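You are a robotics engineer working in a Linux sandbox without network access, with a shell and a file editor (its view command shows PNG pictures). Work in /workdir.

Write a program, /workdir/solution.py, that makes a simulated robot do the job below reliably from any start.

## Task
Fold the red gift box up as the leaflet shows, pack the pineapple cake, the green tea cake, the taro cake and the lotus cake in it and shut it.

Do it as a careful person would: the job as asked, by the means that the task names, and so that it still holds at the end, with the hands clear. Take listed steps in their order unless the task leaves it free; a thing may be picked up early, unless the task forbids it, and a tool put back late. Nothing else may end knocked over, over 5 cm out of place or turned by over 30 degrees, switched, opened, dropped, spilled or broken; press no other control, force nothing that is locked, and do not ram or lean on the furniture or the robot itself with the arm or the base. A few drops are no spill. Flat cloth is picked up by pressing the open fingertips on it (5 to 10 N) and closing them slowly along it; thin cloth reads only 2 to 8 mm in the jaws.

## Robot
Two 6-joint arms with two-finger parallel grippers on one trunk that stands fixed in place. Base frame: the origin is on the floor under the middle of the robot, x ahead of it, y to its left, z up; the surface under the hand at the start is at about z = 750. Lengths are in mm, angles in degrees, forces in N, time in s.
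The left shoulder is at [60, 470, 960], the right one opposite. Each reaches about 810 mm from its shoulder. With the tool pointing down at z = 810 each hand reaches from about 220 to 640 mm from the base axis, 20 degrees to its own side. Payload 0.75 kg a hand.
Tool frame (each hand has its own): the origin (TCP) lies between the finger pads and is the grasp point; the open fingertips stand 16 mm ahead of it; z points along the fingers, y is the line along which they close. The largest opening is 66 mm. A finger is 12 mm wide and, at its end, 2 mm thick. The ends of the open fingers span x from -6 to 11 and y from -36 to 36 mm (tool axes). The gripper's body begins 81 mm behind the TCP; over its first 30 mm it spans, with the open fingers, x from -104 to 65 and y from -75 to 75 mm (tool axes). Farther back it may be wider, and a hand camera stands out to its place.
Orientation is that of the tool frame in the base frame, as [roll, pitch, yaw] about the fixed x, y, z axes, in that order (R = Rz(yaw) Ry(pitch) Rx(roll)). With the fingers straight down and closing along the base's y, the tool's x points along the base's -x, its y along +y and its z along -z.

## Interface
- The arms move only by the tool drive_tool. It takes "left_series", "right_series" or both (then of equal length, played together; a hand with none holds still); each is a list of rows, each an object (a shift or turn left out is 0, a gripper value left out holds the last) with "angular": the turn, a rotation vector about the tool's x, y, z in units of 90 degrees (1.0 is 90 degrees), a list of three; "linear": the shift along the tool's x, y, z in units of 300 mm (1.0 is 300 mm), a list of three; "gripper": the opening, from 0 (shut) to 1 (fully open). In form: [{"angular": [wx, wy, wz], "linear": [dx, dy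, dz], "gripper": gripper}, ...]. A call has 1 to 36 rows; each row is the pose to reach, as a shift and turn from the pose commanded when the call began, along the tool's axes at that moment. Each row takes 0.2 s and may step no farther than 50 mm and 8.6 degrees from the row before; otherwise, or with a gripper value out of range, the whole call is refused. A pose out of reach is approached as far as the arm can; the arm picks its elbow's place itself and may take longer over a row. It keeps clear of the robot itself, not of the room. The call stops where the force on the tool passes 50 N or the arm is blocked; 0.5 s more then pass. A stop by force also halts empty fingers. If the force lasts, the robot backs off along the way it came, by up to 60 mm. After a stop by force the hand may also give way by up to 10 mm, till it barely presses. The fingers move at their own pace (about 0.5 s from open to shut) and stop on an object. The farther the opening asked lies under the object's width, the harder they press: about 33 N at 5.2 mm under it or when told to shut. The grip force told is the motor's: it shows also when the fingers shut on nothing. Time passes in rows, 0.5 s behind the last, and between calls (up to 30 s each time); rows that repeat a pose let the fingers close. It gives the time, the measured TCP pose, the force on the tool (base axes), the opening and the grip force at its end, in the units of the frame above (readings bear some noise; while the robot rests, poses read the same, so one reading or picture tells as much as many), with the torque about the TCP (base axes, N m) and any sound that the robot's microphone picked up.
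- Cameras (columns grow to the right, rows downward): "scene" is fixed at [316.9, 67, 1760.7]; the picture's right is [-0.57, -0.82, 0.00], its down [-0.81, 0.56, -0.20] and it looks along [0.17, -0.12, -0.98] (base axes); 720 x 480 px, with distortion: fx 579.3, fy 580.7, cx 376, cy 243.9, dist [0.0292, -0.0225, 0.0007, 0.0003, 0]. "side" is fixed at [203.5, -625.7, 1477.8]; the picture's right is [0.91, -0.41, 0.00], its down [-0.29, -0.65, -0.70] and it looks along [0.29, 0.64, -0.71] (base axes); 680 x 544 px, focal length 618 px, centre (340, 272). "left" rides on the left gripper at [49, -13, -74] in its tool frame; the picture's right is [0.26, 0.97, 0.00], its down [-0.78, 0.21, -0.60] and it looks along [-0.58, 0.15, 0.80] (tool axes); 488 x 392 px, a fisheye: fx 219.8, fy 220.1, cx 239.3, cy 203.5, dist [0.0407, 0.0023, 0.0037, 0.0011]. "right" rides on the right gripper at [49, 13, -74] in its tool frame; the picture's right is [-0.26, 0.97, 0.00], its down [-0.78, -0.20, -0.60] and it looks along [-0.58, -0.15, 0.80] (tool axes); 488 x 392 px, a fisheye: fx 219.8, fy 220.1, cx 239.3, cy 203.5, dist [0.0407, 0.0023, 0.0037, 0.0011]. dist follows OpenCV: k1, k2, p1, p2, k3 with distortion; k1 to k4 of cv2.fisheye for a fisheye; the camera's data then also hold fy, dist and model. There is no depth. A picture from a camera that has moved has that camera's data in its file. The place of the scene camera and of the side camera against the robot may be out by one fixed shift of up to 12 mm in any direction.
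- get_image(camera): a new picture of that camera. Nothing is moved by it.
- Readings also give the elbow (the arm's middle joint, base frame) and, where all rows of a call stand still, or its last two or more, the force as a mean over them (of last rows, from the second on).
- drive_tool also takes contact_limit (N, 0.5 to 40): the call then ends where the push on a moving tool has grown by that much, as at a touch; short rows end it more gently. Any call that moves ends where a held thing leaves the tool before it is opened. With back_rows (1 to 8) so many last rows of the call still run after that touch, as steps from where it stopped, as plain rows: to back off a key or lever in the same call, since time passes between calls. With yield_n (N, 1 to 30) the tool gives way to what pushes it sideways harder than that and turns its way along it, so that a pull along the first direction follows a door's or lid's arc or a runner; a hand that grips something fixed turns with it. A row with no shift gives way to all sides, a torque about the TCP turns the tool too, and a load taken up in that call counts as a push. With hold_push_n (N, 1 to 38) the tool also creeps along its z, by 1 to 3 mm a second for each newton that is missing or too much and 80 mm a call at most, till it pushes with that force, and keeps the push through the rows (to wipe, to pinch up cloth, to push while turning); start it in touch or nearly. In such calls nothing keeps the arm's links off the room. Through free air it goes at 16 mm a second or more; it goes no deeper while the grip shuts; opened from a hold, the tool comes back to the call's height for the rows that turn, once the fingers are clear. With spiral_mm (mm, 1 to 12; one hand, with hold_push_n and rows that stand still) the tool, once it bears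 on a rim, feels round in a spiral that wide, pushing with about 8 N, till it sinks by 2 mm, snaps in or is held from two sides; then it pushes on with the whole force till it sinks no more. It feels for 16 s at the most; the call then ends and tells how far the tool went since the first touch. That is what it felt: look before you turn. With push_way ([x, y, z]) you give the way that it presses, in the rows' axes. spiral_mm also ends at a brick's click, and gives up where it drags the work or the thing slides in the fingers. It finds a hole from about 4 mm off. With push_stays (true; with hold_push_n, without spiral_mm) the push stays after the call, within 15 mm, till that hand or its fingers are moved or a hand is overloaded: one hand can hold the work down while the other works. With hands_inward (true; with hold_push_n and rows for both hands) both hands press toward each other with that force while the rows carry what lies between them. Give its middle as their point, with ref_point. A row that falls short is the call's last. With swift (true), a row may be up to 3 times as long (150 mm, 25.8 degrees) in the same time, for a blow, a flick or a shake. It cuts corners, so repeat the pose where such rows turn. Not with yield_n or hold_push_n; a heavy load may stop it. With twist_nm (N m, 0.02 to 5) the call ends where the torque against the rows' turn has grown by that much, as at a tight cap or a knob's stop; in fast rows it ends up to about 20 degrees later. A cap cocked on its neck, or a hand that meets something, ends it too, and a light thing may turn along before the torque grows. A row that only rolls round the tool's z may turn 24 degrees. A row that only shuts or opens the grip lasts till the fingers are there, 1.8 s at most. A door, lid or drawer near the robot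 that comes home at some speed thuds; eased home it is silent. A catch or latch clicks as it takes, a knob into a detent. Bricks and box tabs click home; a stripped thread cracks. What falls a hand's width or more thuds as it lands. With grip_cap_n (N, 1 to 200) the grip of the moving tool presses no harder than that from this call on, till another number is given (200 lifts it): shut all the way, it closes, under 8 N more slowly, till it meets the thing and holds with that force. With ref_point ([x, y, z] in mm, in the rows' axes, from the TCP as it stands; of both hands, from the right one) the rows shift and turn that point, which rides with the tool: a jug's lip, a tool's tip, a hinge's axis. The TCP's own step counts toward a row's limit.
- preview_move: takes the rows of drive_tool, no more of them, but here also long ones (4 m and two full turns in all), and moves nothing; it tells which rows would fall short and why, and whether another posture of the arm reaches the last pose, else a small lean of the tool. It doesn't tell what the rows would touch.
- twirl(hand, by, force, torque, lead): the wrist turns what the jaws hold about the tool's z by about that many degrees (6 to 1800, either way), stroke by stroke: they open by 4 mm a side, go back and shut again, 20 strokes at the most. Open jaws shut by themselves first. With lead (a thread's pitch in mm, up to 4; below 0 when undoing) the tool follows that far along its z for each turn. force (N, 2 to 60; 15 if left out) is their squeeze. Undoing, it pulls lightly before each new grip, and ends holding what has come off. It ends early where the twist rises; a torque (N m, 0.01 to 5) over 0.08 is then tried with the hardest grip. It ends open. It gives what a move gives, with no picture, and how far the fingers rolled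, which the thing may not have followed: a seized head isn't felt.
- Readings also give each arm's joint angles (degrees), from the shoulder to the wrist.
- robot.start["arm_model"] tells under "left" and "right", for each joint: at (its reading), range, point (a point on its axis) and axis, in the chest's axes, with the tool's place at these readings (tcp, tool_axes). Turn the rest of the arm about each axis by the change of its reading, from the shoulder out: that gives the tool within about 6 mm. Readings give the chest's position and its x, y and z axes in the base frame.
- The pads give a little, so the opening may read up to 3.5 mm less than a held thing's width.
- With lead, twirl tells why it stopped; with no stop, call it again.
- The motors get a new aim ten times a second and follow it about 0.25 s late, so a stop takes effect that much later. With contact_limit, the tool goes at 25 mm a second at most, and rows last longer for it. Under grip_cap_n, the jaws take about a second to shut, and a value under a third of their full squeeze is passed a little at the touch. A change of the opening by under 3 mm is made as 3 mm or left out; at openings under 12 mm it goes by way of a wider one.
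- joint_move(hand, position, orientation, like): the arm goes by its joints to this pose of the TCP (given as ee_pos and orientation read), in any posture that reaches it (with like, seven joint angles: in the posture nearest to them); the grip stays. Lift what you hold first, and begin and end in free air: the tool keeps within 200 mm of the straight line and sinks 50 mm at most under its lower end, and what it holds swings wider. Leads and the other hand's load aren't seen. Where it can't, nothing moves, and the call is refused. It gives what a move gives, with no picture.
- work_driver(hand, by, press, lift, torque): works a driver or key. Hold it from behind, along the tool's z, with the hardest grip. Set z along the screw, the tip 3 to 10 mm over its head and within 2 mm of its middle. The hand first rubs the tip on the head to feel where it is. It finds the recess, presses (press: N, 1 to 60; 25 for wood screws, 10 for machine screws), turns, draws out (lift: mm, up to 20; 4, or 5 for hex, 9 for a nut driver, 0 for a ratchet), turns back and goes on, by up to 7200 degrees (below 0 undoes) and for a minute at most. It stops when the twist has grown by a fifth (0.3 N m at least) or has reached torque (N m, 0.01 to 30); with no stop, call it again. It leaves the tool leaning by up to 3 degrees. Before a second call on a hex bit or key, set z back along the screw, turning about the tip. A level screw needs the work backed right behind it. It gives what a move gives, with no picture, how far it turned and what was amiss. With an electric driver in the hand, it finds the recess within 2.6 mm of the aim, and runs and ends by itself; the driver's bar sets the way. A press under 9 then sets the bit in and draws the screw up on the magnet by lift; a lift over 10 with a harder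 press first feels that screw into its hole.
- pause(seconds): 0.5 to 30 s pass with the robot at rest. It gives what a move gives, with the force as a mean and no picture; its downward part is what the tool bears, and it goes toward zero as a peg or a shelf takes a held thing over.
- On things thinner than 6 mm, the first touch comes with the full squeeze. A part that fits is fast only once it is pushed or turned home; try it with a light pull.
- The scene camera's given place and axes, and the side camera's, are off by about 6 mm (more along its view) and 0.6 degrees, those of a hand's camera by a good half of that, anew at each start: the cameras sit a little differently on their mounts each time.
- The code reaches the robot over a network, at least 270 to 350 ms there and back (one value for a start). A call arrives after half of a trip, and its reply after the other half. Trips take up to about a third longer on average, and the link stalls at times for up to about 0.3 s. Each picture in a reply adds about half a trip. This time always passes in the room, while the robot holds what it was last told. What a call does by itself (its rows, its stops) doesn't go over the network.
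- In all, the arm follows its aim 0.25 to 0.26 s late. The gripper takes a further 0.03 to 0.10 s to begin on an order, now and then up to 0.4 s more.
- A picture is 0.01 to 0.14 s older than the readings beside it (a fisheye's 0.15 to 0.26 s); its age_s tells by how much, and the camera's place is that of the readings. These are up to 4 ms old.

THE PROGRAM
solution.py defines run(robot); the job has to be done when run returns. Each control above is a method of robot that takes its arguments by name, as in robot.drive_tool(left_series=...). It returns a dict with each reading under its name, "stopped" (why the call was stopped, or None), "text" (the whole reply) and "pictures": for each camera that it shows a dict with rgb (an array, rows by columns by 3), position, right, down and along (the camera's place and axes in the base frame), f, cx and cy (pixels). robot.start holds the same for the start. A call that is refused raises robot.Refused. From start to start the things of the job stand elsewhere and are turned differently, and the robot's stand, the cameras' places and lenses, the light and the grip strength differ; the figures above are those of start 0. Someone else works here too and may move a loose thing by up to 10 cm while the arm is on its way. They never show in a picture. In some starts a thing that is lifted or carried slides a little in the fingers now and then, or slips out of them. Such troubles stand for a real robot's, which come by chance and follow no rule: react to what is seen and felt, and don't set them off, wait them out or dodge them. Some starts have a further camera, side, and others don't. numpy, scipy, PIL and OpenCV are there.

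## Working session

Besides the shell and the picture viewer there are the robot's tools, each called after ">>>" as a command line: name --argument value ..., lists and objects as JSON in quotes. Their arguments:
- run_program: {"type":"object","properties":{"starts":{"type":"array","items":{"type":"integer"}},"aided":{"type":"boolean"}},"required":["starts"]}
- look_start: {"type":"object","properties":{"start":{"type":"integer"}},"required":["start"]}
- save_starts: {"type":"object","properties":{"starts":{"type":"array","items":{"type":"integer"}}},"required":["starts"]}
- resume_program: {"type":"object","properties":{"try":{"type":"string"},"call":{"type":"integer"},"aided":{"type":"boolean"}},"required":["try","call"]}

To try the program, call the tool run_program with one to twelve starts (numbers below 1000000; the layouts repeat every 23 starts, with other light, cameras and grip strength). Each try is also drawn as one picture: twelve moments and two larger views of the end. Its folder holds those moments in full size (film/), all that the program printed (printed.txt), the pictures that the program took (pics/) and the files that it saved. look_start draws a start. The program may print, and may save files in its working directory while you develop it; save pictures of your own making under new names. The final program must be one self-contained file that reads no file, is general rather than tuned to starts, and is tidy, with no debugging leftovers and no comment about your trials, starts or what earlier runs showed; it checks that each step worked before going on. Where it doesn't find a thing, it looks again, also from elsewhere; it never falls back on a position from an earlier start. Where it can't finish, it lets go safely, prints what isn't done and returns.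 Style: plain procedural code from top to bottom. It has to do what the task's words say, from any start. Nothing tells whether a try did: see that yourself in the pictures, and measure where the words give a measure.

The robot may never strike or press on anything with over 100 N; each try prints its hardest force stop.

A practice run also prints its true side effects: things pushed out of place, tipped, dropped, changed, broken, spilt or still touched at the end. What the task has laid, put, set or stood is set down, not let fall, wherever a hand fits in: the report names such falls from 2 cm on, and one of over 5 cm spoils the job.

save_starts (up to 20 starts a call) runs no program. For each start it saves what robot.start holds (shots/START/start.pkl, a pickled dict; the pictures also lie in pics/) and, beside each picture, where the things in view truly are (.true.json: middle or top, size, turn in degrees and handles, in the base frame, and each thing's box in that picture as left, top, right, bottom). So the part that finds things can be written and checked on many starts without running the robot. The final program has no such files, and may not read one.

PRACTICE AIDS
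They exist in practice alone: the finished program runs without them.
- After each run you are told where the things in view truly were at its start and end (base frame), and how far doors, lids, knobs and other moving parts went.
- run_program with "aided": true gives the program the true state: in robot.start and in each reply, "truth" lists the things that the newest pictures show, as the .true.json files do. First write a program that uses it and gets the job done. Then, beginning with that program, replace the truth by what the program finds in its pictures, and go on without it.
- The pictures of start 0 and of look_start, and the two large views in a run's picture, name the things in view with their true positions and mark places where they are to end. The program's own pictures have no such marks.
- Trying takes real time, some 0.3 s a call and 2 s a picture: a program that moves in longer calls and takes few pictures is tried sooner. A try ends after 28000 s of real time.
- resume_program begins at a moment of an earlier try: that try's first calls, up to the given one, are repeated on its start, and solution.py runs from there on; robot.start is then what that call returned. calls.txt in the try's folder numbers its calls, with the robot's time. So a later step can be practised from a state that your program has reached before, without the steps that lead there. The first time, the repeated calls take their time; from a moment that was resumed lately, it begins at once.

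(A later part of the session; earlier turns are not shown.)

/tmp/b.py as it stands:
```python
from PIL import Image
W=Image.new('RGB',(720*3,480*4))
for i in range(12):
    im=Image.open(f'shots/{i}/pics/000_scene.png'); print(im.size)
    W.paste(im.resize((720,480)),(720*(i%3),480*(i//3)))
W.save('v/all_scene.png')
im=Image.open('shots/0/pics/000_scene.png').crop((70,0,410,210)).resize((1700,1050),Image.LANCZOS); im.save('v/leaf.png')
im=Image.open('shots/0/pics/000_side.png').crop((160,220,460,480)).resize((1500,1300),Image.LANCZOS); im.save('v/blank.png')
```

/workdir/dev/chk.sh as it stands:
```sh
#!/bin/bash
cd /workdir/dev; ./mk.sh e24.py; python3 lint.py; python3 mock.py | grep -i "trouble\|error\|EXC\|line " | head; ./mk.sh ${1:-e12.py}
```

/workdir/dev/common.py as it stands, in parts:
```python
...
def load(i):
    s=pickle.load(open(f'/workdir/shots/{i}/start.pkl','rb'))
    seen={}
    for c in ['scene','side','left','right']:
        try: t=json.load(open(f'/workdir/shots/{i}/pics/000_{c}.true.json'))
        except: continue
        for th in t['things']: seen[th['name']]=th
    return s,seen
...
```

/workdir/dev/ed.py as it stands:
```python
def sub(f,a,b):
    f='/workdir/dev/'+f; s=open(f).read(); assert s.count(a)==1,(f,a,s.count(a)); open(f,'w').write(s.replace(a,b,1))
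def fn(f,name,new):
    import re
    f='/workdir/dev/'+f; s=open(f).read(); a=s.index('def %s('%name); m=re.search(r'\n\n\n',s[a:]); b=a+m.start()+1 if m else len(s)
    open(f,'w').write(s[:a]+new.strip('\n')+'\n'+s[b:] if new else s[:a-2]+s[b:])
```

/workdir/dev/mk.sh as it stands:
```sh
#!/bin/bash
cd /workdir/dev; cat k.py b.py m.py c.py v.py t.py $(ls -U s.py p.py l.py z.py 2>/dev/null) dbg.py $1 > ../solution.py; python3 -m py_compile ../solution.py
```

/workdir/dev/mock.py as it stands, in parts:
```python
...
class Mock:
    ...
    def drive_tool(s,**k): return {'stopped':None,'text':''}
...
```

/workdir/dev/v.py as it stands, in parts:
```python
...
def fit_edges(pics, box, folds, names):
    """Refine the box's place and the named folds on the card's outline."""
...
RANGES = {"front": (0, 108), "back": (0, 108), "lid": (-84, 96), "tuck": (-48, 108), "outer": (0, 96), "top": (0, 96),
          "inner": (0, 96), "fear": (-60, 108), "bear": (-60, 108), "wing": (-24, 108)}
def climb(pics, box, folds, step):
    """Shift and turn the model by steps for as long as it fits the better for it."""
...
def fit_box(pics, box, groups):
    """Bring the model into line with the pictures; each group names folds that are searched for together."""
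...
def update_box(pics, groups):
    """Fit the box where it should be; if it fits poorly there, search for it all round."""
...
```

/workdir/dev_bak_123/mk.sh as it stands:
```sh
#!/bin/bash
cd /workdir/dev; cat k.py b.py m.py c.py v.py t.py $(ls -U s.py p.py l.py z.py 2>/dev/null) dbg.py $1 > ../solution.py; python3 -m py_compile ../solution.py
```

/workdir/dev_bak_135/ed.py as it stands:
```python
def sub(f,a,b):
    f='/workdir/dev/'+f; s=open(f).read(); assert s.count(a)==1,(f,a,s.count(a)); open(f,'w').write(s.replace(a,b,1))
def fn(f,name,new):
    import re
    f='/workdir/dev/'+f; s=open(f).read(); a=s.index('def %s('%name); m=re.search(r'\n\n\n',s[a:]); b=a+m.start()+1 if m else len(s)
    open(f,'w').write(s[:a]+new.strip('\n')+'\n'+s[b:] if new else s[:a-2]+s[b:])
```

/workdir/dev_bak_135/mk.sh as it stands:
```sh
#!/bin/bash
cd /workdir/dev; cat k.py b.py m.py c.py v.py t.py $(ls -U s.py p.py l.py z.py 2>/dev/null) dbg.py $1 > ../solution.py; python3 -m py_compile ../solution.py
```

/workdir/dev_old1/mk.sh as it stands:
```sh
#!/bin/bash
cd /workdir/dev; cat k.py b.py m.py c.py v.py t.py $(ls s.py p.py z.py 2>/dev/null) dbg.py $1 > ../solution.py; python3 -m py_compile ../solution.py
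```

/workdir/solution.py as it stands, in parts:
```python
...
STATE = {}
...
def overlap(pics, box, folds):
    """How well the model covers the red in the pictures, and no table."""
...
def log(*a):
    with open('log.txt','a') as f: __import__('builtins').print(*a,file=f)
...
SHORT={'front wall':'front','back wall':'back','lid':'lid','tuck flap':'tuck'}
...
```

```bash
cd /workdir/dev; cat v.py; sed -n 1,123p b.py
```

```text
def votes(pic):
    """+1 where the picture shows red card, -1 where it shows the table, 0 elsewhere; at half size."""
    if "votes" not in pic:
        red, even = redness(pic)
        pic["votes"] = np.where(red > 0.22, 1, np.where(even[..., 1] > 0.5, -1, 0)).astype(np.float32)[::2, ::2]
    return pic["votes"]


OUTLINES = {name: np.vstack([np.linspace(a, b, 1 + int(np.linalg.norm(np.subtract(b, a)) / 30), endpoint=False)
                             for a, b in zip(panel[4], panel[4][1:] + panel[4][:1])]) for name, panel in PANELS.items()}


def overlap(pics, box, folds):
    """How well the model covers the red in the pictures, and no table."""
    frames = panel_frames(folds)
    points = np.vstack([apply(box @ frames[name], np.c_[P, np.full(len(P), CARD / 2)]) for name, P in OUTLINES.items()])
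    cuts = np.cumsum([len(P) for P in OUTLINES.values()])[:-1]
    score = 0.0
    for pic in pics:
        mask = np.zeros(votes(pic).shape, np.uint8)
        for part in np.split(np.round(project(pic, apply(inv(pic["pose"]), points)) * 4).astype(np.int32), cuts):
            cv2.fillPoly(mask, [part], 1, shift=3)
        score += votes(pic)[mask > 0].sum() / max((votes(pic) > 0).sum(), 1000)
    return score / len(pics)


def fit_edges(pics, box, folds, names):
    """Refine the box's place and the named folds on the card's outline."""
    folds = dict(folds)
    spread = np.r_[10, 10, 0.1, [8.0] * len(names)]
    for reach in (8, 5, 3):
        marks = []
        for pic in pics:
            panel, P, pixels, normals, _ = silhouette(pic, inv(pic["pose"]) @ box, folds)
            gap = find_edges(pic, pixels, normals, reach) if len(P) else np.zeros(0)
            seen = np.isfinite(gap)
            index = [list(PANELS).index(name) for name in panel[seen]]
            marks.append((pic, index, np.c_[P[seen], np.ones(seen.sum())], normals[seen], (pixels + normals * gap[:, None])[seen]))

        def misses(x):
            x = x * spread
            frames = np.array(list(panel_frames({**folds, **{n: folds[n] + d for n, d in zip(names, x[3:])}}).values()))
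            return np.concatenate([np.sum((project(pic, np.einsum("nij,nj->ni", (inv(pic["pose"]) @ box @ level(x[0], x[1], 0, x[2]) @ frames)[index], P))
                                           - goal) * normals, 1) for pic, index, P, normals, goal in marks])

        x = np.zeros(len(spread))
        first = misses(x)
        J = np.array([misses(step) - first for step in 1e-3 * np.eye(len(x))]).T / 1e-3
        for _ in range(6):
            weight = 1 / (1 + (4 * (first + J @ x) / reach) ** 2)
            firmness = 0.25 * J.T @ (J * weight[:, None]) + np.eye(len(x))
            x = -np.linalg.solve(firmness, 0.25 * J.T @ (weight * first))
        x = x * spread
        box = box @ level(x[0], x[1], 0, x[2])
        folds.update({n: folds[n] + d for n, d in zip(names, x[3:])})
    return box, folds


RANGES = {"front": (0, 108), "back": (0, 108), "lid": (-84, 96), "tuck": (-48, 108), "outer": (0, 96), "top": (0, 96),
          "inner": (0, 96), "fear": (-60, 108), "bear": (-60, 108), "wing": (-24, 108)}


def climb(pics, box, folds, step):
    """Shift and turn the model by steps for as long as it fits the better for it."""
    for _ in range(12):
        tries = [box] + [box @ level(x, y, 0, w / 150) for x, y, w in step * np.vstack([np.eye(3), -np.eye(3)])]
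        best = np.argmax([overlap(pics, T, folds) for T in tries])
        if best == 0:
            break
        box = tries[best]
    return box


def fit_box(pics, box, groups):
    """Bring the model into line with the pictures; each group names folds that are searched for together."""
    folds = dict(STATE["folds"])
    for step in (12, 6, 3):
        for names in map(str.split, groups):
            ranges = [np.arange(*RANGES[name.strip("+-")], 6.0 * len(names)) if step > 3 else folds[name] + np.arange(-6, 7, 3)
                      for name in names]
            old = [folds[name] for name in names]
            best = max(itertools.product(*ranges),
                       key=lambda new: overlap(pics, box, {**folds, **dict(zip(names, new))}) - 2e-5 * np.abs(np.subtract(new, old)).sum())
            folds.update(zip(names, best))
        box = climb(pics, box, folds, step)
    box, folds = fit_edges(pics, box, folds, sorted(STATE["loose"]))
    return overlap(pics, box, folds), box, folds


def update_box(pics, groups):
    """Fit the box where it should be; if it fits poorly there, search for it all round."""
    STATE["loose"].update(*map(str.split, groups))
    fit = fit_box(pics, STATE["box"], groups)
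    if fit[0] < 0.78:
        folds = STATE["folds"]
        starts = [climb(pics, climb(pics, STATE["box"] @ turn(2, yaw), folds, 48), folds, 24) for yaw in np.radians(range(0, 360, 30))]
        starts.sort(key=lambda T: -overlap(pics, T, folds))
        elsewhere = max((fit_box(pics, T, groups) for T in starts[:3]), key=FIRST)
        if elsewhere[0] > fit[0] + 0.02:
            fit = elsewhere
    STATE["box"], STATE["folds"] = fit[1:]
    return fit[0]


# ---------------------------------------------------------------- the box

def mirrored(half):
    return half + [(-u, v) for u, v in half[::-1]]


def make_panels():
    """name -> (parent, axis of the crease, its sense, its place, outline in the flat blank)."""
    notch = [(11 * np.sin(a), -107 + 11 * np.cos(a)) for a in np.radians([10, 30, 50, 70, 90])]
    panels = {
        "floor": (None, 0, 0, 0, mirrored([(88.3, -54), (88.3, 54)])),
        "front": ("floor", 0, -1, -54, mirrored(notch + [(85, -107), (85, -54)])),
        "back": ("floor", 0, 1, 54, mirrored([(85, 54), (85, 107)])),
        "lid": ("back", 0, 1, 107, mirrored([(77, 107), (77, 211.4)])),
        "tuck": ("lid", 0, 1, 211.4, mirrored([(72, 211.4), (72, 238), (69.7, 246), (65, 252.5), (58, 256.7), (50, 258)])),
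    }
    ear = [(85, 56), (131, 57), (135, 61), (135, 88.5), (110, 103), (85, 104.5)]
    wing = [(77, 108.5), (89, 113), (99, 121), (110, 135), (120.5, 154), (120.5, 189.5), (77, 204.5)]
    for s, n in ((1, "+"), (-1, "-")):
        for name, parent, at, outline in (
                ("outer", "floor", 88.3, [(88.3, -55), (142, -55), (142, 55), (88.3, 55)]),
                ("top", "outer" + n, 141.3, [(141.3, -51), (148.1, -51), (148.1, 51), (141.3, 51)]),
                ("inner", "top" + n, 148.1, [(148.1, -51), (199.3, -48), (199.3, 48), (148.1, 51)]),
                ("fear", "front", 85, [(u, -v) for u, v in ear[::-1]]),
                ("bear", "back", 85, ear),
                ("wing", "lid", 77, wing)):
            panels[name + n] = (parent, 1, -s, s * at, [(s * u, v) for u, v in outline[::s]])
    return panels


PANELS = make_panels()
FLAT = dict.fromkeys(PANELS, 0.0)
CARD = 3.0


def panel_frames(folds):
    """Where each panel of the flat blank lies in the box's frame, for fold angles in degrees."""
    frames = {}
    for name, (parent, axis, sense, at, _) in PANELS.items():
        if parent is None:
            frames[name] = np.eye(4)
            continue
        p = np.array([at * axis, at * (1 - axis), CARD / 2])
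        frames[name] = frames[parent] @ shift(*p) @ turn(axis, sense * np.radians(folds[name])) @ shift(*-p)
    return frames


def make_rims():
    """name -> points along the panel's outline and the outward direction at each."""
    rims = {}
    for name, panel in PANELS.items():
        corners = np.array(panel[4], float)
        points, normals, dense = [], [], []
        for a, b in zip(corners, np.roll(corners, -1, 0)):
            n = max(1, int(np.linalg.norm(b - a) / 5))
            d = unit(b - a)
            points += [np.r_[a + (b - a) * (i + 0.5) / n, 0] for i in range(n)]
            dense += [np.r_[a + (b - a) * i / n, 0] for i in range(n)]
            normals += [[d[1], -d[0], 0]] * n
        rims[name] = np.array(points), np.array(normals), np.array(dense)
    return rims


RIMS = make_rims()


def silhouette(pic, view, folds):
    """Rim points of the model that lie on its outline in the picture: panel, point, pixel, outward direction."""
    frames = panel_frames(folds)
    h, w = pic["rgb"].shape[:2]
    mask = np.zeros((h, w), np.uint8)
    names, points, pixels, normals = [], [], [], []
    for name, (P, N, dense) in RIMS.items():
        T = view @ frames[name]
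        for z in (0, CARD / 2, CARD):
            cv2.fillPoly(mask, [np.round(project(pic, apply(T, dense + [0, 0, z])) * 8).astype(np.int32)], 1, shift=3)
        low, high = project(pic, apply(T, P)), project(pic, apply(T, P + [0, 0, CARD]))
        along = project(pic, apply(T, P + np.cross([0, 0, 1], N))) - low
        n = np.c_[along[:, 1], -along[:, 0]] / (np.linalg.norm(along, axis=1)[:, None] + 1e-9)
        n *= np.sign(np.sum(n * (project(pic, apply(T, P + N)) - low), 1))[:, None]
        upper = np.sum((high - low) * n, 1) > 0
        names += [name] * len(P)
        points.append(P + np.outer(upper, [0, 0, CARD]))
        pixels.append(np.where(upper[:, None], high, low))
        normals.append(n)
    names, points, pixels, normals = np.array(names), np.vstack(points), np.vstack(pixels), np.vstack(normals)
    keep = np.all((pixels > 6) & (pixels < [w - 7, h - 7]), 1)
    for step in (2, 4):
        at = np.clip(np.round(pixels + step * normals).astype(int), 0, [w - 1, h - 1])
        keep &= mask[at[:, 1], at[:, 0]] == 0
    return names[keep], points[keep], pixels[keep], normals[keep], mask


def redness(pic):
    """How much of each pixel is red card (0 to 1), and its brightness against the table's."""
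    if "red" not in pic:
        rgb = cv2.GaussianBlur(pic["rgb"].astype(np.float32), (0, 0), 0.7)
        low = rgb.min(2)
        pale = rgb[(low > 0.55 * rgb.max(2)) & (low > 0.7 * np.percentile(low, 98))]
        rgb /= np.median(pale, 0) if len(pale) > 50 else 160.0
        rest = np.maximum(rgb[..., 1], 0.5 * (rgb[..., 1] + rgb[..., 2]))
        pic["even"] = rgb
        pic["red"] = (rgb[..., 0] - rest) / (rgb[..., 0] + rest + 0.15)
    return pic["red"], pic["even"]


def find_edges(pic, pixels, normals, reach):
    """For each outline point, how far outward the card really ends; NaN where that isn't seen."""
    red, even = redness(pic)
    steps = np.arange(-reach - 3, reach + 3.01, 0.5)
    at = (pixels[:, None] + steps[None, :, None] * normals[:, None]).astype(np.float32)
    r = cv2.remap(red, at[..., 0], at[..., 1], cv2.INTER_LINEAR)
    g = cv2.remap(even[..., 1], at[..., 0], at[..., 1], cv2.INTER_LINEAR)
    slope = g[:, 7:-5] - g[:, 5:-7]
    good = (r[:, 1:-11] > 0.2) & (r[:, 11:-1] < 0.14) & (g[:, 11:-1] > 0.55) & (slope > 0.04)
    good &= (slope >= g[:, 8:-4] - g[:, 6:-6]) & (slope >= g[:, 6:-6] - g[:, 4:-8])
    best = np.argmin(np.where(good, np.abs(steps[6:-6]) - 10 * slope, 1e3), 1)
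    rows = np.arange(len(pixels))
    a, b, c = (g[rows, best + 7 + k] - g[rows, best + 5 + k] for k in (-1, 0, 1))
    fine = 0.25 * (a - c) / np.minimum(a - 2 * b + c, -1e-6)
    return np.where(good[rows, best], steps[6:-6][best] + np.clip(fine, -0.5, 0.5), np.nan)
```

View /workdir/runs/146_start1022/pk24.png

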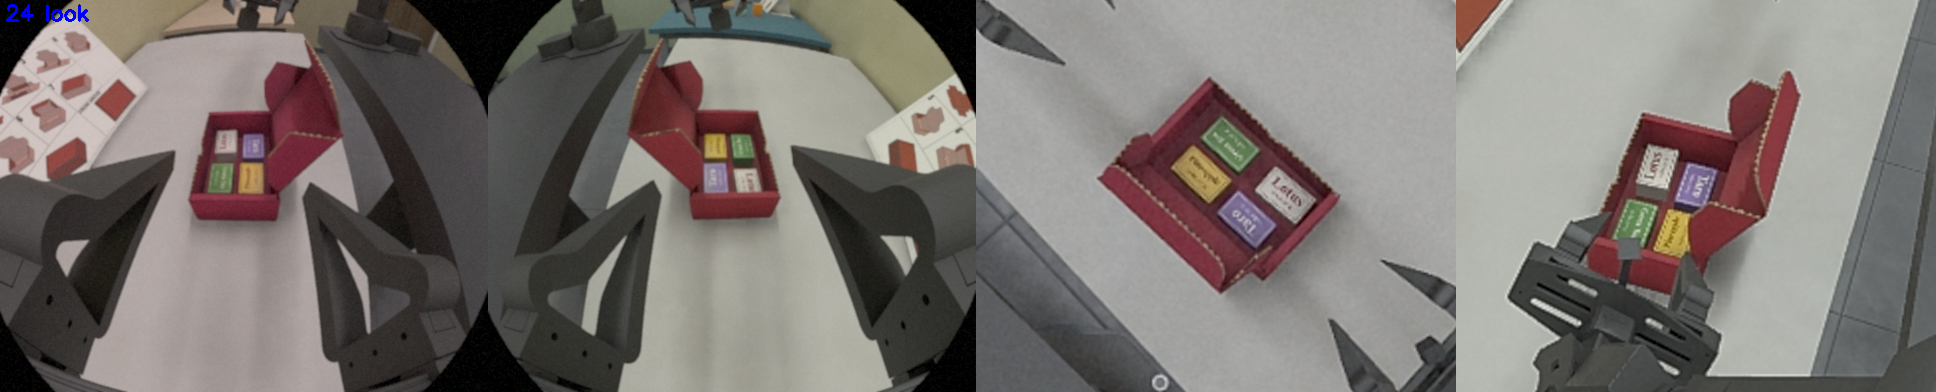

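```bash
cd /workdir/dev; cat > an45.py <<'E'
import sys,json,glob,os,time,re; sys.path.insert(0,'/workdir')
from solution import *
import builtins
print=builtins.print
for d in sorted(glob.glob('/workdir/runs/146_*')+glob.glob('/workdir/runs/133_*')):
    L=open(d+'/log.txt').read()
    m=re.search(r'work_tuck\n.*\n#(\d+)',L)
    if not m: continue
    for k in (int(m[1])-1,int(m[1])):
        pics,T,st,_,_=pickle.load(open(d+'/pk%02d.pkl'%k,'rb'))
        o=np.array([overlap(pics,st['box'],{**st['folds'],'tuck':a}) for a in range(-12,85,12)])
        tr=T.get('red gift box tuck flap',{}).get('now')
        print(d[-4:],len(pics),'true',tr,'est %.0f'%st['folds']['tuck'],((o-o.max())*1e4).round().astype(int),'%.2f'%o.max())
E
python3 an45.py
```

```text
1015 4 true None est 11 [-527 -237    0 -270 -506 -729 -868 -906 -903] 0.56
1015 4 true None est 48 [-901 -631 -371 -230 -172    0 -177 -228 -245] 0.53
1016 4 true None est 1 [ -244     0  -162  -396  -604  -800  -952 -1007 -1059] 0.58
1016 4 true None est 19 [-507 -315 -131  -51  -47    0 -188 -261 -306] 0.55
1017 4 true None est -0 [ -157     0  -265  -602  -895 -1161 -1359 -1403 -1414] 0.61
1017 4 true None est 25 [-489 -351 -204  -99  -94    0 -199 -242 -269] 0.56
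1019 4 true None est 0 [ -238     0  -227  -542  -746  -953 -1090 -1123 -1128] 0.56
1019 4 true None est 51 [-962 -722 -477 -268 -167    0 -160 -200 -229] 0.52
1021 4 true None est 3 [ -210     0  -179  -413  -629  -823  -969  -999 -1022] 0.50
1021 4 true None est 21 [-492 -341 -171 -124 -111    0 -164 -190 -222] 0.47
1018 4 true -1.3 est -0 [ -316     0  -335  -664  -884 -1100 -1259 -1275 -1294] 0.60
1018 4 true 51.6 est 54 [-847 -568 -263  -64  -46    0  -82 -108 -133] 0.55
1022 4 true -0.8 est -1 [ -259     0  -324  -721  -953 -1166 -1316 -1351 -1362] 0.59
1022 4 true 51.1 est 26 [-785 -549 -309  -60  -28    0  -79 -135 -157] 0.54
1023 4 true -0.7 est 1 [ -261     0  -192  -529  -768  -961 -1094 -1130 -1141] 0.59
1023 4 true 49.1 est 51 [-967 -717 -457 -231 -145    0  -97 -148 -172] 0.54
1024 4 true 1.1 est 3 [ -303     0  -176  -466  -690  -885 -1030 -1060 -1071] 0.55
1024 4 true 47.3 est 49 [-977 -711 -441 -289 -205    0 -228 -287 -307] 0.53
1025 4 true -1.3 est 0 [ -186     0  -214  -445  -653  -865 -1040 -1088 -1091] 0.55
1025 4 true 49.5 est 52 [-700 -511 -334 -263 -158    0 -113 -175 -207] 0.53
1026 4 true -1.3 est -0 [ -238     0  -213  -514  -724  -910 -1078 -1122 -1124] 0.54
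1026 4 true 48.8 est 34 [-789 -563 -327 -164 -115    0 -139 -202 -210] 0.50
1027 4 true -1.2 est -0 [ -218     0  -246  -508  -752  -949 -1085 -1118 -1115] 0.52
1027 4 true 48.8 est 49 [-690 -482 -344 -261 -211    0 -175 -248 -247] 0.50
2019 4 true -0.9 est 0 [ -139     0  -174  -494  -692  -889 -1039 -1082 -1093] 0.52
2019 4 true 48.9 est 27 [-443 -323 -173  -33  -27    0 -168 -209 -230] 0.48
```

```bash
cd /workdir/dev; cat > /tmp/e.py <<'E'
from ed import *
fn('v.py','fit_box','''def fit_box(pics, box, groups):
    """Bring the model into line with the pictures; each group names folds that are searched for together."""
    def search(names, ranges):
        old = [folds[name] for name in names]
        best = max(itertools.product(*ranges),
                   key=lambda new: overlap(pics, box, {**folds, **dict(zip(names, new))}) - 2e-5 * np.abs(np.subtract(new, old)).sum())
        folds.update(zip(names, best))

    folds = dict(STATE["folds"])
    for step in (12, 6, 3):
        for names in map(str.split, groups):
            if step > 3:
                search(names, [np.arange(*RANGES[name.strip("+-")], 6.0 * len(names)) for name in names])
            else:
                search(names[-1:], [np.arange(*RANGES[names[-1].strip("+-")], 4.0)])
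            if step < 12:
                search(names, [folds[name] + np.arange(-6, 7, 3) for name in names])
        box = climb(pics, box, folds, step)
    box, folds = fit_edges(pics, box, folds, sorted(STATE["loose"]))
    return overlap(pics, box, folds), box, folds
''')
E
PYTHONPATH=. python3 /tmp/e.py; ./chk.sh && echo built; cat > an46.py <<'E'
import sys,json,glob,os,time,re; sys.path.insert(0,'/workdir')
from solution import *
import builtins
print=builtins.print
for d in sorted(glob.glob('/workdir/runs/146_*'))[int(sys.argv[1])::2]:
    out=[]
    for f in sorted(glob.glob(d+'/pk*.pkl')):
        pics,T,st,_,ex=pickle.load(open(f,'rb'))
        if not ex or not any(' ' in g for g in ex[1]): continue
        (box,folds),groups=ex
        latched={n for n in folds if folds[n]==90}
        STATE.update(box=box,folds=folds,loose={n for n in folds if st['folds'][n]!=folds[n]})
        update_box(pics,groups)
        tr={SHORT[n[13:]]:t['now'] for n,t in T.items() if 'now' in t}
        for n in groups[0].split():
            if abs(st['folds'][n]-STATE['folds'][n])>3 or abs(tr.get(n,STATE['folds'][n])-STATE['folds'][n])>9: out.append('%s %s %s: %.0f->%.0f'%(f[-6:-4],n,tr.get(n),st['folds'][n],STATE['folds'][n]))
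    print(d[-4:],out,flush=True)
E
export OMP_NUM_THREADS=1; python3 an46.py 0 > /tmp/a0 & python3 an46.py 1 > /tmp/a1; wait; sort -n /tmp/a0 /tmp/a1
```

```text
undefined set() unused set()
built
1018 ['19 inner+ 8.1: 18->18', '22 inner- 8.9: 35->35']
1022 ['15 inner- 100.8: 84->84', '24 tuck 51.1: 26->26', '25 tuck 52.4: 26->26', '26 tuck 53.5: 26->26', '27 tuck 54.2: 26->31', '28 tuck 54.9: 26->58', '29 tuck 55.5: 26->59', '30 tuck 56.1: 26->26']
1023 ['15 inner- 100.8: 84->84', '25 tuck 88.2: 102->102']
1024 ['14 inner- 100.5: 84->84']
1025 ['14 inner- 98.0: 84->84']
1026 ['26 tuck 48.8: 34->51', '28 tuck 88.0: 99->98']
1027 ['19 inner- 10.2: 32->32', '20 inner- 99.3: 84->84']
1028 ['15 inner- 101.1: 84->84']
1029 ['10 inner+ 9.6: 25->25', '13 inner+ 72.5: 77->85']
2019 ['11 inner+ 100.6: 84->84', '14 inner- 95.0: 84->84', '25 tuck 48.9: 27->27', '26 tuck 50.9: 29->52', '27 tuck 51.9: 28->53', '28 tuck 53.2: 28->53', '29 tuck 54.0: 28->54', '30 tuck 54.7: 28->55', '31 tuck 55.5: 28->56']
```

```bash
cd /workdir/dev; sed -n '/clear_bench/,/place_blank/p; /pack_cakes/,$p' ../runs/146_start1028/log.txt | grep -v "^look" | cut -c1-200 | head -60
```

```text
>> 44 clear_bench
found (7s, 8 pics) p[518. 363.] err [-3.9  1.2] 1  g[567. 296.] err [-5.3  1.1] 0  t[612. -89.] err [0.8 4.9] 1  l[ 657. -174.] err [2.3 6.4] 0 
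>> 54 park green tea
  near green tea [570. 300.] err [-2.   5.4] 0 
>> 75 park taro
  near taro [613. -87.] err [2.  6.6] 0 
>> 97 place_blank
>> 389 pack_cakes
#16 look: inner-=86 top-=93 | box 400 4 755 90 t0
>> 395 pack taro
  near taro [ 398. -336.] err [4.  4.5] 1 
#17 look:  | box 400 4 755 90 t0
>> 421 pack lotus
  near lotus [ 658. -173.] err [2.6 6.8] 1 
   ! 434 stopped in row 5 (right hand): the held thing left the tool; the commanded pose is now the measured one
TROUBLE stopped in row 5 (right hand): the held thing left the tool; the commanded pose is now the measured one ['pack:1477', 'park:1457', 'pick:1435', 'move:380', 'send:1887', 'send:357']
#18 trouble: back=89 front=89 | box 400 4 755 90 t0
#19 look:  | box 400 4 755 90 t0
found (4s, 8 pics) l[ 661. -176.] err [2.  5.1] 1 
>> 461 pack lotus
  near lotus [ 662. -175.] err [2.9 6.3] 1 
  near lotus [ 399. -335.] err [3.9 4.3] 1 
#20 look:  | box 400 4 755 90 t0
>> 506 pack pineapple
  near pineapple [519. 367.] err [-3.2  5.4] 0 
   ! 519 heard: crack
TROUBLE the pineapple cake isn't in the fingers ['pack:1483', 'pick:1437']
#21 trouble:  | box 400 4 755 90 t0
#22 look:  | box 400 4 755 90 t0
found (2s, 8 pics) p[520. 362.] err [-4.5  1.4] 1 
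>> 548 pack pineapple
  near pineapple [514. 368.] err [-11.5   7.3] 1 (33.0, 22.0, 54.0)
  near pineapple [520. 368.] err [-4.6  6.9] -31 
  near pineapple [517. 373.] err [-8.3 12.2] 0 (33.0, 22.0, 54.0)
  near pineapple [522. 366.] err [-3.5  5.5] 35 
  near pineapple [514. 363.] err [-11.    2.3] 2 (33.0, 22.0, 54.0)
TROUBLE the pineapple cake doesn't stay in its place ['pack:1483', 'pick:1428']
#23 trouble:  | box 400 4 755 90 t0
#24 look:  | box 400 4 755 90 t0
found (2s, 8 pics) p[520. 362.] err [-4.5  1.4] 1 
>> 592 pack pineapple
  near pineapple [513. 368.] err [-11.6   7.2] 2 (33.0, 22.0, 54.0)
  near pineapple [522. 367.] err [-3.3  6.2] -32 
  near pineapple [516. 374.] err [-8.8 12.6] 0 (33.0, 22.0, 54.0)
  near pineapple [521. 367.] err [-4.5  6.4] -31 
  near pineapple [516. 374.] err [-8.7 13. ] 1 (33.0, 22.0, 54.0)
TROUBLE the pineapple cake doesn't stay in its place ['pack:1483', 'pick:1428']
#25 trouble:  | box 400 4 755 90 t0
#26 look:  | box 400 4 755 90 t0
found (2s, 8 pics) p[520. 362.] err [-4.5  1.4] 1 
>> 630 pack pineapple
  near pineapple [513. 368.] err [-11.9   6.6] 0 (33.0, 22.0, 54.0)
  near pineapple [522. 367.] err [-3.4  5.7] 33 
  near pineapple [520. 367.] err [-4.5  5.7] -31 
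  near pineapple [516. 373.] err [-8.7 12.3] 1 (33.0, 22.0, 54.0)
  near pineapple [521. 367.] err [-3.8  6.3] -34 
TROUBLE the pineapple cake doesn't stay in its place ['pack:1483', 'pick:1428']
#27 trouble:  | box 400 4 755 90 t0
#28 look:  | box 400 4 755 90 t0
found (2s, 8 pics) p[521. 363.] err [-4.1  2.2] 1 
```

```bash
cd /workdir/dev; sed -n '507,523p' ../runs/146_start1028/calls.txt | cut -c1-260; ls ../runs/146_start1028 | grep -v "\.ck\|pk" | tr '\n' ' '
```

```text
507 1063.0 s drive_tool
508 1065.7 s drive_tool
509 1067.0 s drive_tool
510 1067.4 s get_image
511 1069.7 s drive_tool
512 1070.9 s drive_tool
513 1072.3 s drive_tool
514 1074.3 s drive_tool
515 1075.7 s drive_tool
516 1076.9 s drive_tool
517 1078.2 s drive_tool
518 1080.9 s drive_tool
519 1083.3 s drive_tool
520 1083.6 s get_image
521 1084.2 s get_image
522 1084.7 s get_image
523 1085.2 s get_image
```

```bash
cd /workdir/dev; cat > e49.py <<'E'
def main(robot):
    def show(r,l): log(l,r['clock'],r['left_grip_width'],r['left_finger_force'],r['left_ee_pos'],r['left_contact_force'],[x for x in r['text'].splitlines() if 'heard' in x or 'stopped' in x])
    show(robot.start,'start')
    for i in range(4): show(robot.pause(seconds=0.5),'pause')
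    cv2.imwrite('l.png',robot.get_image(camera='left')['pictures']['left']['rgb'][...,::-1])
def checkpoint(n): pass
E
./mk.sh e49.py && echo built
```

```text
built
```

>>> resume_program --try "146_start1028" --call 518

```text
start 1028: the program ran to its end; ended at 1087 s after 5 calls; force stops 0; side effects: cake pineapple broken; cake pineapple is still touched; picture: runs/147_start1028/film.png
truly, at the start (base frame, mm): red gift box middle [389.0, 74.0, 755.0], turned -69.0 degrees; pineapple cake middle [522.0, 362.0, 764.0], turned -121.0 degrees; red gift box inside top [393.0, 75.0, 756.0], turned -69.0 degrees; green tea cake middle [572.0, 295.0, 764.0], turned 176.0 degrees; taro cake middle [611.0, -94.0, 764.0], turned 42.0 degrees; lotus cake middle [655.0, -180.0, 764.0], turned 140.0 degrees; red gift box right front ear middle [354.0, -56.0, 755.0], turned to -0.0 degrees (shut 90.0, open 0.0); red gift box right outer wall middle [430.0, -33.0, 755.0], turned to -0.0 degrees (shut 90.0, open 0.0); red gift box right wall top middle [441.0, -61.0, 755.0], turned to 0.0 degrees (shut 90.0, open 0.0); red gift box right inner wall middle [452.0, -89.0, 755.0], turned to 0.0 degrees (shut 90.0, open 0.0); red gift box front wall middle [314.0, 45.0, 755.0], turned to 0.0 degrees (shut 90.0, open 0.0); red gift box left inner wall middle [326.0, 236.0, 755.0], turned to 0.0 degrees (shut 90.0, open 0.0); red gift box left wall top middle [337.0, 209.0, 755.0], turned to 0.0 degrees (shut 90.0, open 0.0); red gift box left outer wall middle [347.0, 181.0, 755.0], turned to -0.0 degrees (shut 90.0, open 0.0); red gift box left back ear middle [424.0, 203.0, 755.0], turned to 0.0 degrees (shut 90.0, open 0.0); red gift box left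 front ear middle [276.0, 146.0, 755.0], turned to -0.0 degrees (shut 90.0, open 0.0)
truly, at the end (base frame, mm): red gift box middle [400.0, 4.0, 755.0], turned 90.0 degrees; pineapple cake middle [522.0, 362.0, 765.0], turned -122.0 degrees; red gift box inside top [396.0, 4.0, 756.0], turned 90.0 degrees; green tea cake middle [340.0, 399.0, 764.0], turned 175.0 degrees; taro cake middle [419.0, -24.0, 767.0], turned 90.0 degrees; lotus cake middle [374.0, -26.0, 767.0], turned 90.0 degrees; red gift box right front ear middle [430.0, 89.0, 780.0], turned to 89.5 degrees (shut 90.0, open 0.0); red gift box right outer wall middle [400.0, 92.0, 782.0], turned to 89.5 degrees (shut 90.0, open 0.0); red gift box right wall top middle [400.0, 89.0, 808.0], turned to 93.0 degrees (shut 90.0, open 0.0); red gift box right inner wall middle [400.0, 85.0, 782.0], turned to 86.2 degrees (shut 90.0, open 0.0); red gift box right back ear middle [369.0, 89.0, 780.0], turned to 89.5 degrees (shut 90.0, open 0.0); red gift box right lid wing middle [305.0, 99.0, 844.0], turned to 1.1 degrees (shut 90.0, open 0.0); red gift box front wall middle [454.0, 4.0, 781.0], turned to 89.4 degrees (shut 90.0, open 0.0); leaflet middle [823.0, 109.0, 886.0], turned -82.0 degrees; red gift box back wall middle [346.0, 3.0, 782.0], turned to 89.4 degrees (shut 90.0, open 0.0); red gift box left lid wing middle [306.0, -93.0, 844.0], turned to 0.0 degrees (shut 90.0, open 0.0)
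truly, parts that move: red gift box right front ear turns from 90 (shut) to 0 (open) degrees: -0 at the start, -45.3 to 153.6 on the way, 89.5 at the end; red gift box right outer wall turns from 90 (shut) to 0 (open) degrees: -0 at the start, -0 to 90.6 on the way, 89.5 at the end; red gift box right wall top turns from 90 (shut) to 0 (open) degrees: 0 at the start, -8.1 to 94.9 on the way, 93 at the end; red gift box right inner wall turns from 90 (shut) to 0 (open) degrees: 0 at the start, 0 to 123.7 on the way, 86.2 at the end; red gift box front wall turns from 90 (shut) to 0 (open) degrees: 0 at the start, 0 to 152.6 on the way, 89.4 at the end; red gift box left inner wall turns from 90 (shut) to 0 (open) degrees: 0 at the start, -0.2 to 132.9 on the way, 85.8 at the end; red gift box left wall top turns from 90 (shut) to 0 (open) degrees: 0 at the start, -2.6 to 93.4 on the way, 93.4 at the end; red gift box left outer wall turns from 90 (shut) to 0 (open) degrees: -0 at the start, -0 to 90.6 on the way, 89.5 at the end
```

```bash
cd /workdir/runs; d=$(ls -d *_start1028 | tail -1); echo $d; cat $d/log.txt
```

```text
147_start1028
start 1080.9 49.6 0.1 [521.9, 361.7, 782.7] [-0.9, -0.8, 0.4] []
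pause 1082.2 45.4 10.7 [521.9, 361.7, 782.7] [1.5, -0.7, 1.1] ['heard: crack']
pause 1083.6 45.3 3.3 [521.9, 361.7, 782.7] [-0.9, 0.2, 1.4] []
pause 1085.0 45.3 3.7 [521.9, 361.7, 782.7] [0.3, 0.6, 0.7] []
pause 1086.3 45.3 3.5 [521.9, 361.7, 782.7] [0.5, -0.2, 1.2] []
```

```bash
cd /workdir/dev; cat > e49.py <<'E'
def main(robot):
    h='left' if robot.start['left_ee_pos'][2]<robot.start['right_ee_pos'][2] else 'right'
    def g(w,n=2,**o): return robot.drive_tool(**{h+'_series':[{'gripper':w/66}]*n},**o)
    def s(r): return '%.1f/%.0f%s%s'%(r[h+'_grip_width'],r[h+'_finger_force'],'C'*('crack' in r['text']),'S'*bool(r['stopped']))
    for cap,w in VARS:
        out=[]
        for i in range(8):
            r=g(66); t=r['clock']; a=g(w,grip_cap_n=cap); b=g(w,5); c=g(w,15)
            out.append('%s %s %s'%(s(a),s(b),s(c)))
        log(cap,w,'%.1fs'%(a['clock']-t),' | '.join(out))
VARS=[(4,50),(1.5,50),(4,49),(1.5,49),(1.5,47),(1,0),(1.5,0),(3,0),(4.5,0)]
def checkpoint(n): pass
E
./mk.sh e49.py && echo built
```

```text
built
```

>>> resume_program --try "146_start1028" --call 517

```text
start 1028: the program ran to its end; ended at 1792 s after 288 calls; force stops 0; side effects: cake pineapple broken; cake pineapple is still touched; picture: runs/148_start1028/film.png
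truly, at the start (base frame, mm): red gift box middle [389.0, 74.0, 755.0], turned -69.0 degrees; pineapple cake middle [522.0, 362.0, 764.0], turned -121.0 degrees; red gift box inside top [393.0, 75.0, 756.0], turned -69.0 degrees; green tea cake middle [572.0, 295.0, 764.0], turned 176.0 degrees; taro cake middle [611.0, -94.0, 764.0], turned 42.0 degrees; lotus cake middle [655.0, -180.0, 764.0], turned 140.0 degrees; red gift box right front ear middle [354.0, -56.0, 755.0], turned to -0.0 degrees (shut 90.0, open 0.0); red gift box right outer wall middle [430.0, -33.0, 755.0], turned to -0.0 degrees (shut 90.0, open 0.0); red gift box right wall top middle [441.0, -61.0, 755.0], turned to 0.0 degrees (shut 90.0, open 0.0); red gift box right inner wall middle [452.0, -89.0, 755.0], turned to 0.0 degrees (shut 90.0, open 0.0); red gift box front wall middle [314.0, 45.0, 755.0], turned to 0.0 degrees (shut 90.0, open 0.0); red gift box left inner wall middle [326.0, 236.0, 755.0], turned to 0.0 degrees (shut 90.0, open 0.0); red gift box left wall top middle [337.0, 209.0, 755.0], turned to 0.0 degrees (shut 90.0, open 0.0); red gift box left outer wall middle [347.0, 181.0, 755.0], turned to -0.0 degrees (shut 90.0, open 0.0); red gift box left back ear middle [424.0, 203.0, 755.0], turned to 0.0 degrees (shut 90.0, open 0.0); red gift box left front ear middle [276.0, 146.0, 755.0], turned to -0.0 degrees (shut 90.0, open 0.0)
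truly, at the end (base frame, mm): red gift box middle [400.0, 4.0, 755.0], turned 90.0 degrees; pineapple cake middle [521.0, 361.0, 764.0], turned -122.0 degrees; red gift box inside top [396.0, 4.0, 756.0], turned 90.0 degrees; green tea cake middle [340.0, 399.0, 764.0], turned 175.0 degrees; taro cake middle [419.0, -24.0, 767.0], turned 90.0 degrees; lotus cake middle [374.0, -26.0, 767.0], turned 90.0 degrees; red gift box right front ear middle [430.0, 89.0, 780.0], turned to 89.5 degrees (shut 90.0, open 0.0); red gift box right outer wall middle [400.0, 92.0, 782.0], turned to 89.5 degrees (shut 90.0, open 0.0); red gift box right wall top middle [400.0, 89.0, 808.0], turned to 93.0 degrees (shut 90.0, open 0.0); red gift box right inner wall middle [400.0, 85.0, 782.0], turned to 86.2 degrees (shut 90.0, open 0.0); red gift box right back ear middle [369.0, 89.0, 780.0], turned to 89.5 degrees (shut 90.0, open 0.0); red gift box right lid wing middle [305.0, 99.0, 844.0], turned to 1.1 degrees (shut 90.0, open 0.0); red gift box front wall middle [454.0, 4.0, 781.0], turned to 89.4 degrees (shut 90.0, open 0.0); leaflet middle [823.0, 109.0, 886.0], turned -82.0 degrees; red gift box back wall middle [346.0, 3.0, 782.0], turned to 89.4 degrees (shut 90.0, open 0.0); red gift box left lid wing middle [306.0, -93.0, 844.0], turned to 0.0 degrees (shut 90.0, open 0.0)
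truly, parts that move: red gift box right front ear turns from 90 (shut) to 0 (open) degrees: -0 at the start, -45.3 to 153.6 on the way, 89.5 at the end; red gift box right outer wall turns from 90 (shut) to 0 (open) degrees: -0 at the start, -0 to 90.6 on the way, 89.5 at the end; red gift box right wall top turns from 90 (shut) to 0 (open) degrees: 0 at the start, -8.1 to 94.9 on the way, 93 at the end; red gift box right inner wall turns from 90 (shut) to 0 (open) degrees: 0 at the start, 0 to 123.7 on the way, 86.2 at the end; red gift box front wall turns from 90 (shut) to 0 (open) degrees: 0 at the start, 0 to 152.6 on the way, 89.4 at the end; red gift box left inner wall turns from 90 (shut) to 0 (open) degrees: 0 at the start, -0.2 to 132.9 on the way, 85.8 at the end; red gift box left wall top turns from 90 (shut) to 0 (open) degrees: 0 at the start, -2.6 to 93.4 on the way, 93.4 at the end; red gift box left outer wall turns from 90 (shut) to 0 (open) degrees: -0 at the start, -0 to 90.6 on the way, 89.5 at the end
```

```bash
cd /workdir/runs; d=$(ls -d *_start1028 | tail -1); echo $d; cat $d/log.txt
```

```text
148_start1028
4 50 2.3s 52.0/3 52.0/2 52.0/3 | 51.8/3 51.8/3 51.8/4 | 51.9/3 51.9/3 51.9/2 | 51.9/3 51.9/2 51.9/3 | 51.4/3 51.4/4 51.4/3 | 51.4/4 51.4/4 51.4/4 | 51.8/2 51.8/3 51.8/3 | 51.4/3 51.4/3 51.4/4
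1.5 50 1.9s 51.8/3 51.8/3 51.8/3 | 50.5/5 50.2/4 50.2/4 | 51.4/2 51.4/1 51.4/2 | 51.1/2 51.1/2 51.1/2 | 51.4/2 51.4/2 51.4/2 | 51.4/2 51.4/2 51.4/2 | 51.4/2 51.4/1 51.4/1 | 51.1/2 51.1/2 51.1/2
4 49 2.1s 49.2/1CS 49.4/2 49.4/2 | 48.8/2S 48.8/2 48.8/2 | 48.6/2 48.6/3 48.6/3 | 48.6/3 48.6/2 48.6/3 | 50.7/0 50.7/0 50.5/0 | 48.6/0 48.6/0 48.6/0 | 47.9/0 47.9/0 47.9/0 | 49.8/0 49.8/0 49.8/0
1.5 49 2.1s 47.9/0 47.9/0 47.9/0 | 47.9/0 47.9/0 47.9/0 | 48.0/0 48.0/0 48.0/0 | 48.0/0 48.0/0 48.0/0 | 48.1/0 48.1/0 48.1/0 | 48.0/0 48.0/0 48.0/0 | 48.1/0 48.1/0 48.1/0 | 48.0/0 48.0/0 48.0/0
1.5 47 2.3s 45.0/0 48.0/0 45.0/0 | 45.0/0 48.0/0 48.0/0 | 48.1/0 45.1/0 45.1/0 | 47.5/1 45.1/0 48.1/0 | 45.1/0 45.1/0 45.0/0 | 45.1/0 46.2/0 47.2/0 | 45.0/0 48.0/0 45.0/0 | 46.9/0 46.9/0 46.9/0
1 0 2.9s 44.2/1 44.2/0 44.2/1 | 43.0/3 43.0/3 43.0/3 | 43.0/3 43.0/4 43.0/3 | 43.0/3 43.0/3 43.0/3 | 43.0/3 43.0/3 43.0/3 | 44.2/1 44.2/0 44.2/1 | 43.0/3 43.0/3 43.0/3 | 43.0/3 43.0/4 43.0/3
1.5 0 2.9s 43.0/4 43.0/4 43.0/3 | 43.0/4 43.0/3 43.0/3 | 43.0/3 43.0/3 43.0/3 | 43.0/3 43.0/3 43.0/3 | 43.0/4 43.0/3 43.0/3 | 42.4/3 42.4/4 42.4/4 | 42.8/3 42.8/3 42.8/3 | 42.8/3 42.8/3 42.8/3
3 0 2.8s 42.8/4 42.8/3 42.8/3 | 42.8/4 42.8/3 42.8/3 | 42.8/3 42.8/3 42.8/3 | 42.8/3 42.8/3 42.8/4 | 42.8/3 42.8/4 42.8/4 | 42.8/2 42.8/3 42.8/3 | 43.0/3 43.0/2 43.0/3 | 43.0/2 43.0/2 43.0/2
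4.5 0 2.7s 42.1/4 42.1/4 42.1/4 | 41.7/5 41.7/5 41.7/5 | 42.1/4 42.1/3 42.1/3 | 41.7/3 41.7/4 41.7/4 | 41.9/4 41.9/4 41.9/4 | 41.4/4 41.4/4 41.4/4 | 41.1/5 41.1/5 41.1/5 | 41.1/5 41.1/4 41.1/5
```

```bash
cd /workdir/dev; sed -i 's/^VARS=.*/VARS=[(4,51),(5,51),(3,51)]/' e49.py; ./mk.sh e49.py && echo built
```

```text
built
```

>>> resume_program --try "146_start1028" --call 517

```text
start 1028: the program ran to its end; ended at 1300 s after 96 calls; force stops 0; side effects: cake pineapple broken; picture: runs/149_start1028/film.png
truly, at the start (base frame, mm): red gift box middle [389.0, 74.0, 755.0], turned -69.0 degrees; pineapple cake middle [522.0, 362.0, 764.0], turned -121.0 degrees; red gift box inside top [393.0, 75.0, 756.0], turned -69.0 degrees; green tea cake middle [572.0, 295.0, 764.0], turned 176.0 degrees; taro cake middle [611.0, -94.0, 764.0], turned 42.0 degrees; lotus cake middle [655.0, -180.0, 764.0], turned 140.0 degrees; red gift box right front ear middle [354.0, -56.0, 755.0], turned to -0.0 degrees (shut 90.0, open 0.0); red gift box right outer wall middle [430.0, -33.0, 755.0], turned to -0.0 degrees (shut 90.0, open 0.0); red gift box right wall top middle [441.0, -61.0, 755.0], turned to 0.0 degrees (shut 90.0, open 0.0); red gift box right inner wall middle [452.0, -89.0, 755.0], turned to 0.0 degrees (shut 90.0, open 0.0); red gift box front wall middle [314.0, 45.0, 755.0], turned to 0.0 degrees (shut 90.0, open 0.0); red gift box left inner wall middle [326.0, 236.0, 755.0], turned to 0.0 degrees (shut 90.0, open 0.0); red gift box left wall top middle [337.0, 209.0, 755.0], turned to 0.0 degrees (shut 90.0, open 0.0); red gift box left outer wall middle [347.0, 181.0, 755.0], turned to -0.0 degrees (shut 90.0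, open 0.0); red gift box left back ear middle [424.0, 203.0, 755.0], turned to 0.0 degrees (shut 90.0, open 0.0); red gift box left front ear middle [276.0, 146.0, 755.0], turned to -0.0 degrees (shut 90.0, open 0.0)
truly, at the end (base frame, mm): red gift box middle [400.0, 4.0, 755.0], turned 90.0 degrees; pineapple cake middle [522.0, 362.0, 764.0], turned -122.0 degrees; red gift box inside top [396.0, 4.0, 756.0], turned 90.0 degrees; green tea cake middle [340.0, 399.0, 764.0], turned 175.0 degrees; taro cake middle [419.0, -24.0, 767.0], turned 90.0 degrees; lotus cake middle [374.0, -26.0, 767.0], turned 90.0 degrees; red gift box right front ear middle [430.0, 89.0, 780.0], turned to 89.5 degrees (shut 90.0, open 0.0); red gift box right outer wall middle [400.0, 92.0, 782.0], turned to 89.5 degrees (shut 90.0, open 0.0); red gift box right wall top middle [400.0, 89.0, 808.0], turned to 93.0 degrees (shut 90.0, open 0.0); red gift box right inner wall middle [400.0, 85.0, 782.0], turned to 86.2 degrees (shut 90.0, open 0.0); red gift box right back ear middle [369.0, 89.0, 780.0], turned to 89.5 degrees (shut 90.0, open 0.0); red gift box right lid wing middle [305.0, 99.0, 844.0], turned to 1.1 degrees (shut 90.0, open 0.0); red gift box front wall middle [454.0, 4.0, 781.0], turned to 89.4 degrees (shut 90.0, open 0.0); leaflet middle [823.0, 109.0, 886.0], turned -82.0 degrees; red gift box back wall middle [346.0, 3.0, 782.0], turned to 89.4 degrees (shut 90.0, open 0.0); red gift box left lid wing middle [306.0, -93.0, 844.0], turned to 0.0 degrees (shut 90.0, open 0.0)
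truly, parts that move: red gift box right front ear turns from 90 (shut) to 0 (open) degrees: -0 at the start, -0 to 89.5 on the way, 89.5 at the end; red gift box right outer wall turns from 90 (shut) to 0 (open) degrees: -0 at the start, -0 to 89.5 on the way, 89.5 at the end; red gift box right wall top turns from 90 (shut) to 0 (open) degrees: 0 at the start, 0 to 93 on the way, 93 at the end; red gift box right inner wall turns from 90 (shut) to 0 (open) degrees: 0 at the start, 0 to 86.2 on the way, 86.2 at the end; red gift box front wall turns from 90 (shut) to 0 (open) degrees: 0 at the start, 0 to 89.4 on the way, 89.4 at the end; red gift box left inner wall turns from 90 (shut) to 0 (open) degrees: 0 at the start, 0 to 0 on the way, 0 at the end; red gift box left wall top turns from 90 (shut) to 0 (open) degrees: 0 at the start, 0 to 0 on the way, 0 at the end; red gift box left outer wall turns from 90 (shut) to 0 (open) degrees: -0 at the start, -0 to -0 on the way, -0 at the end
```

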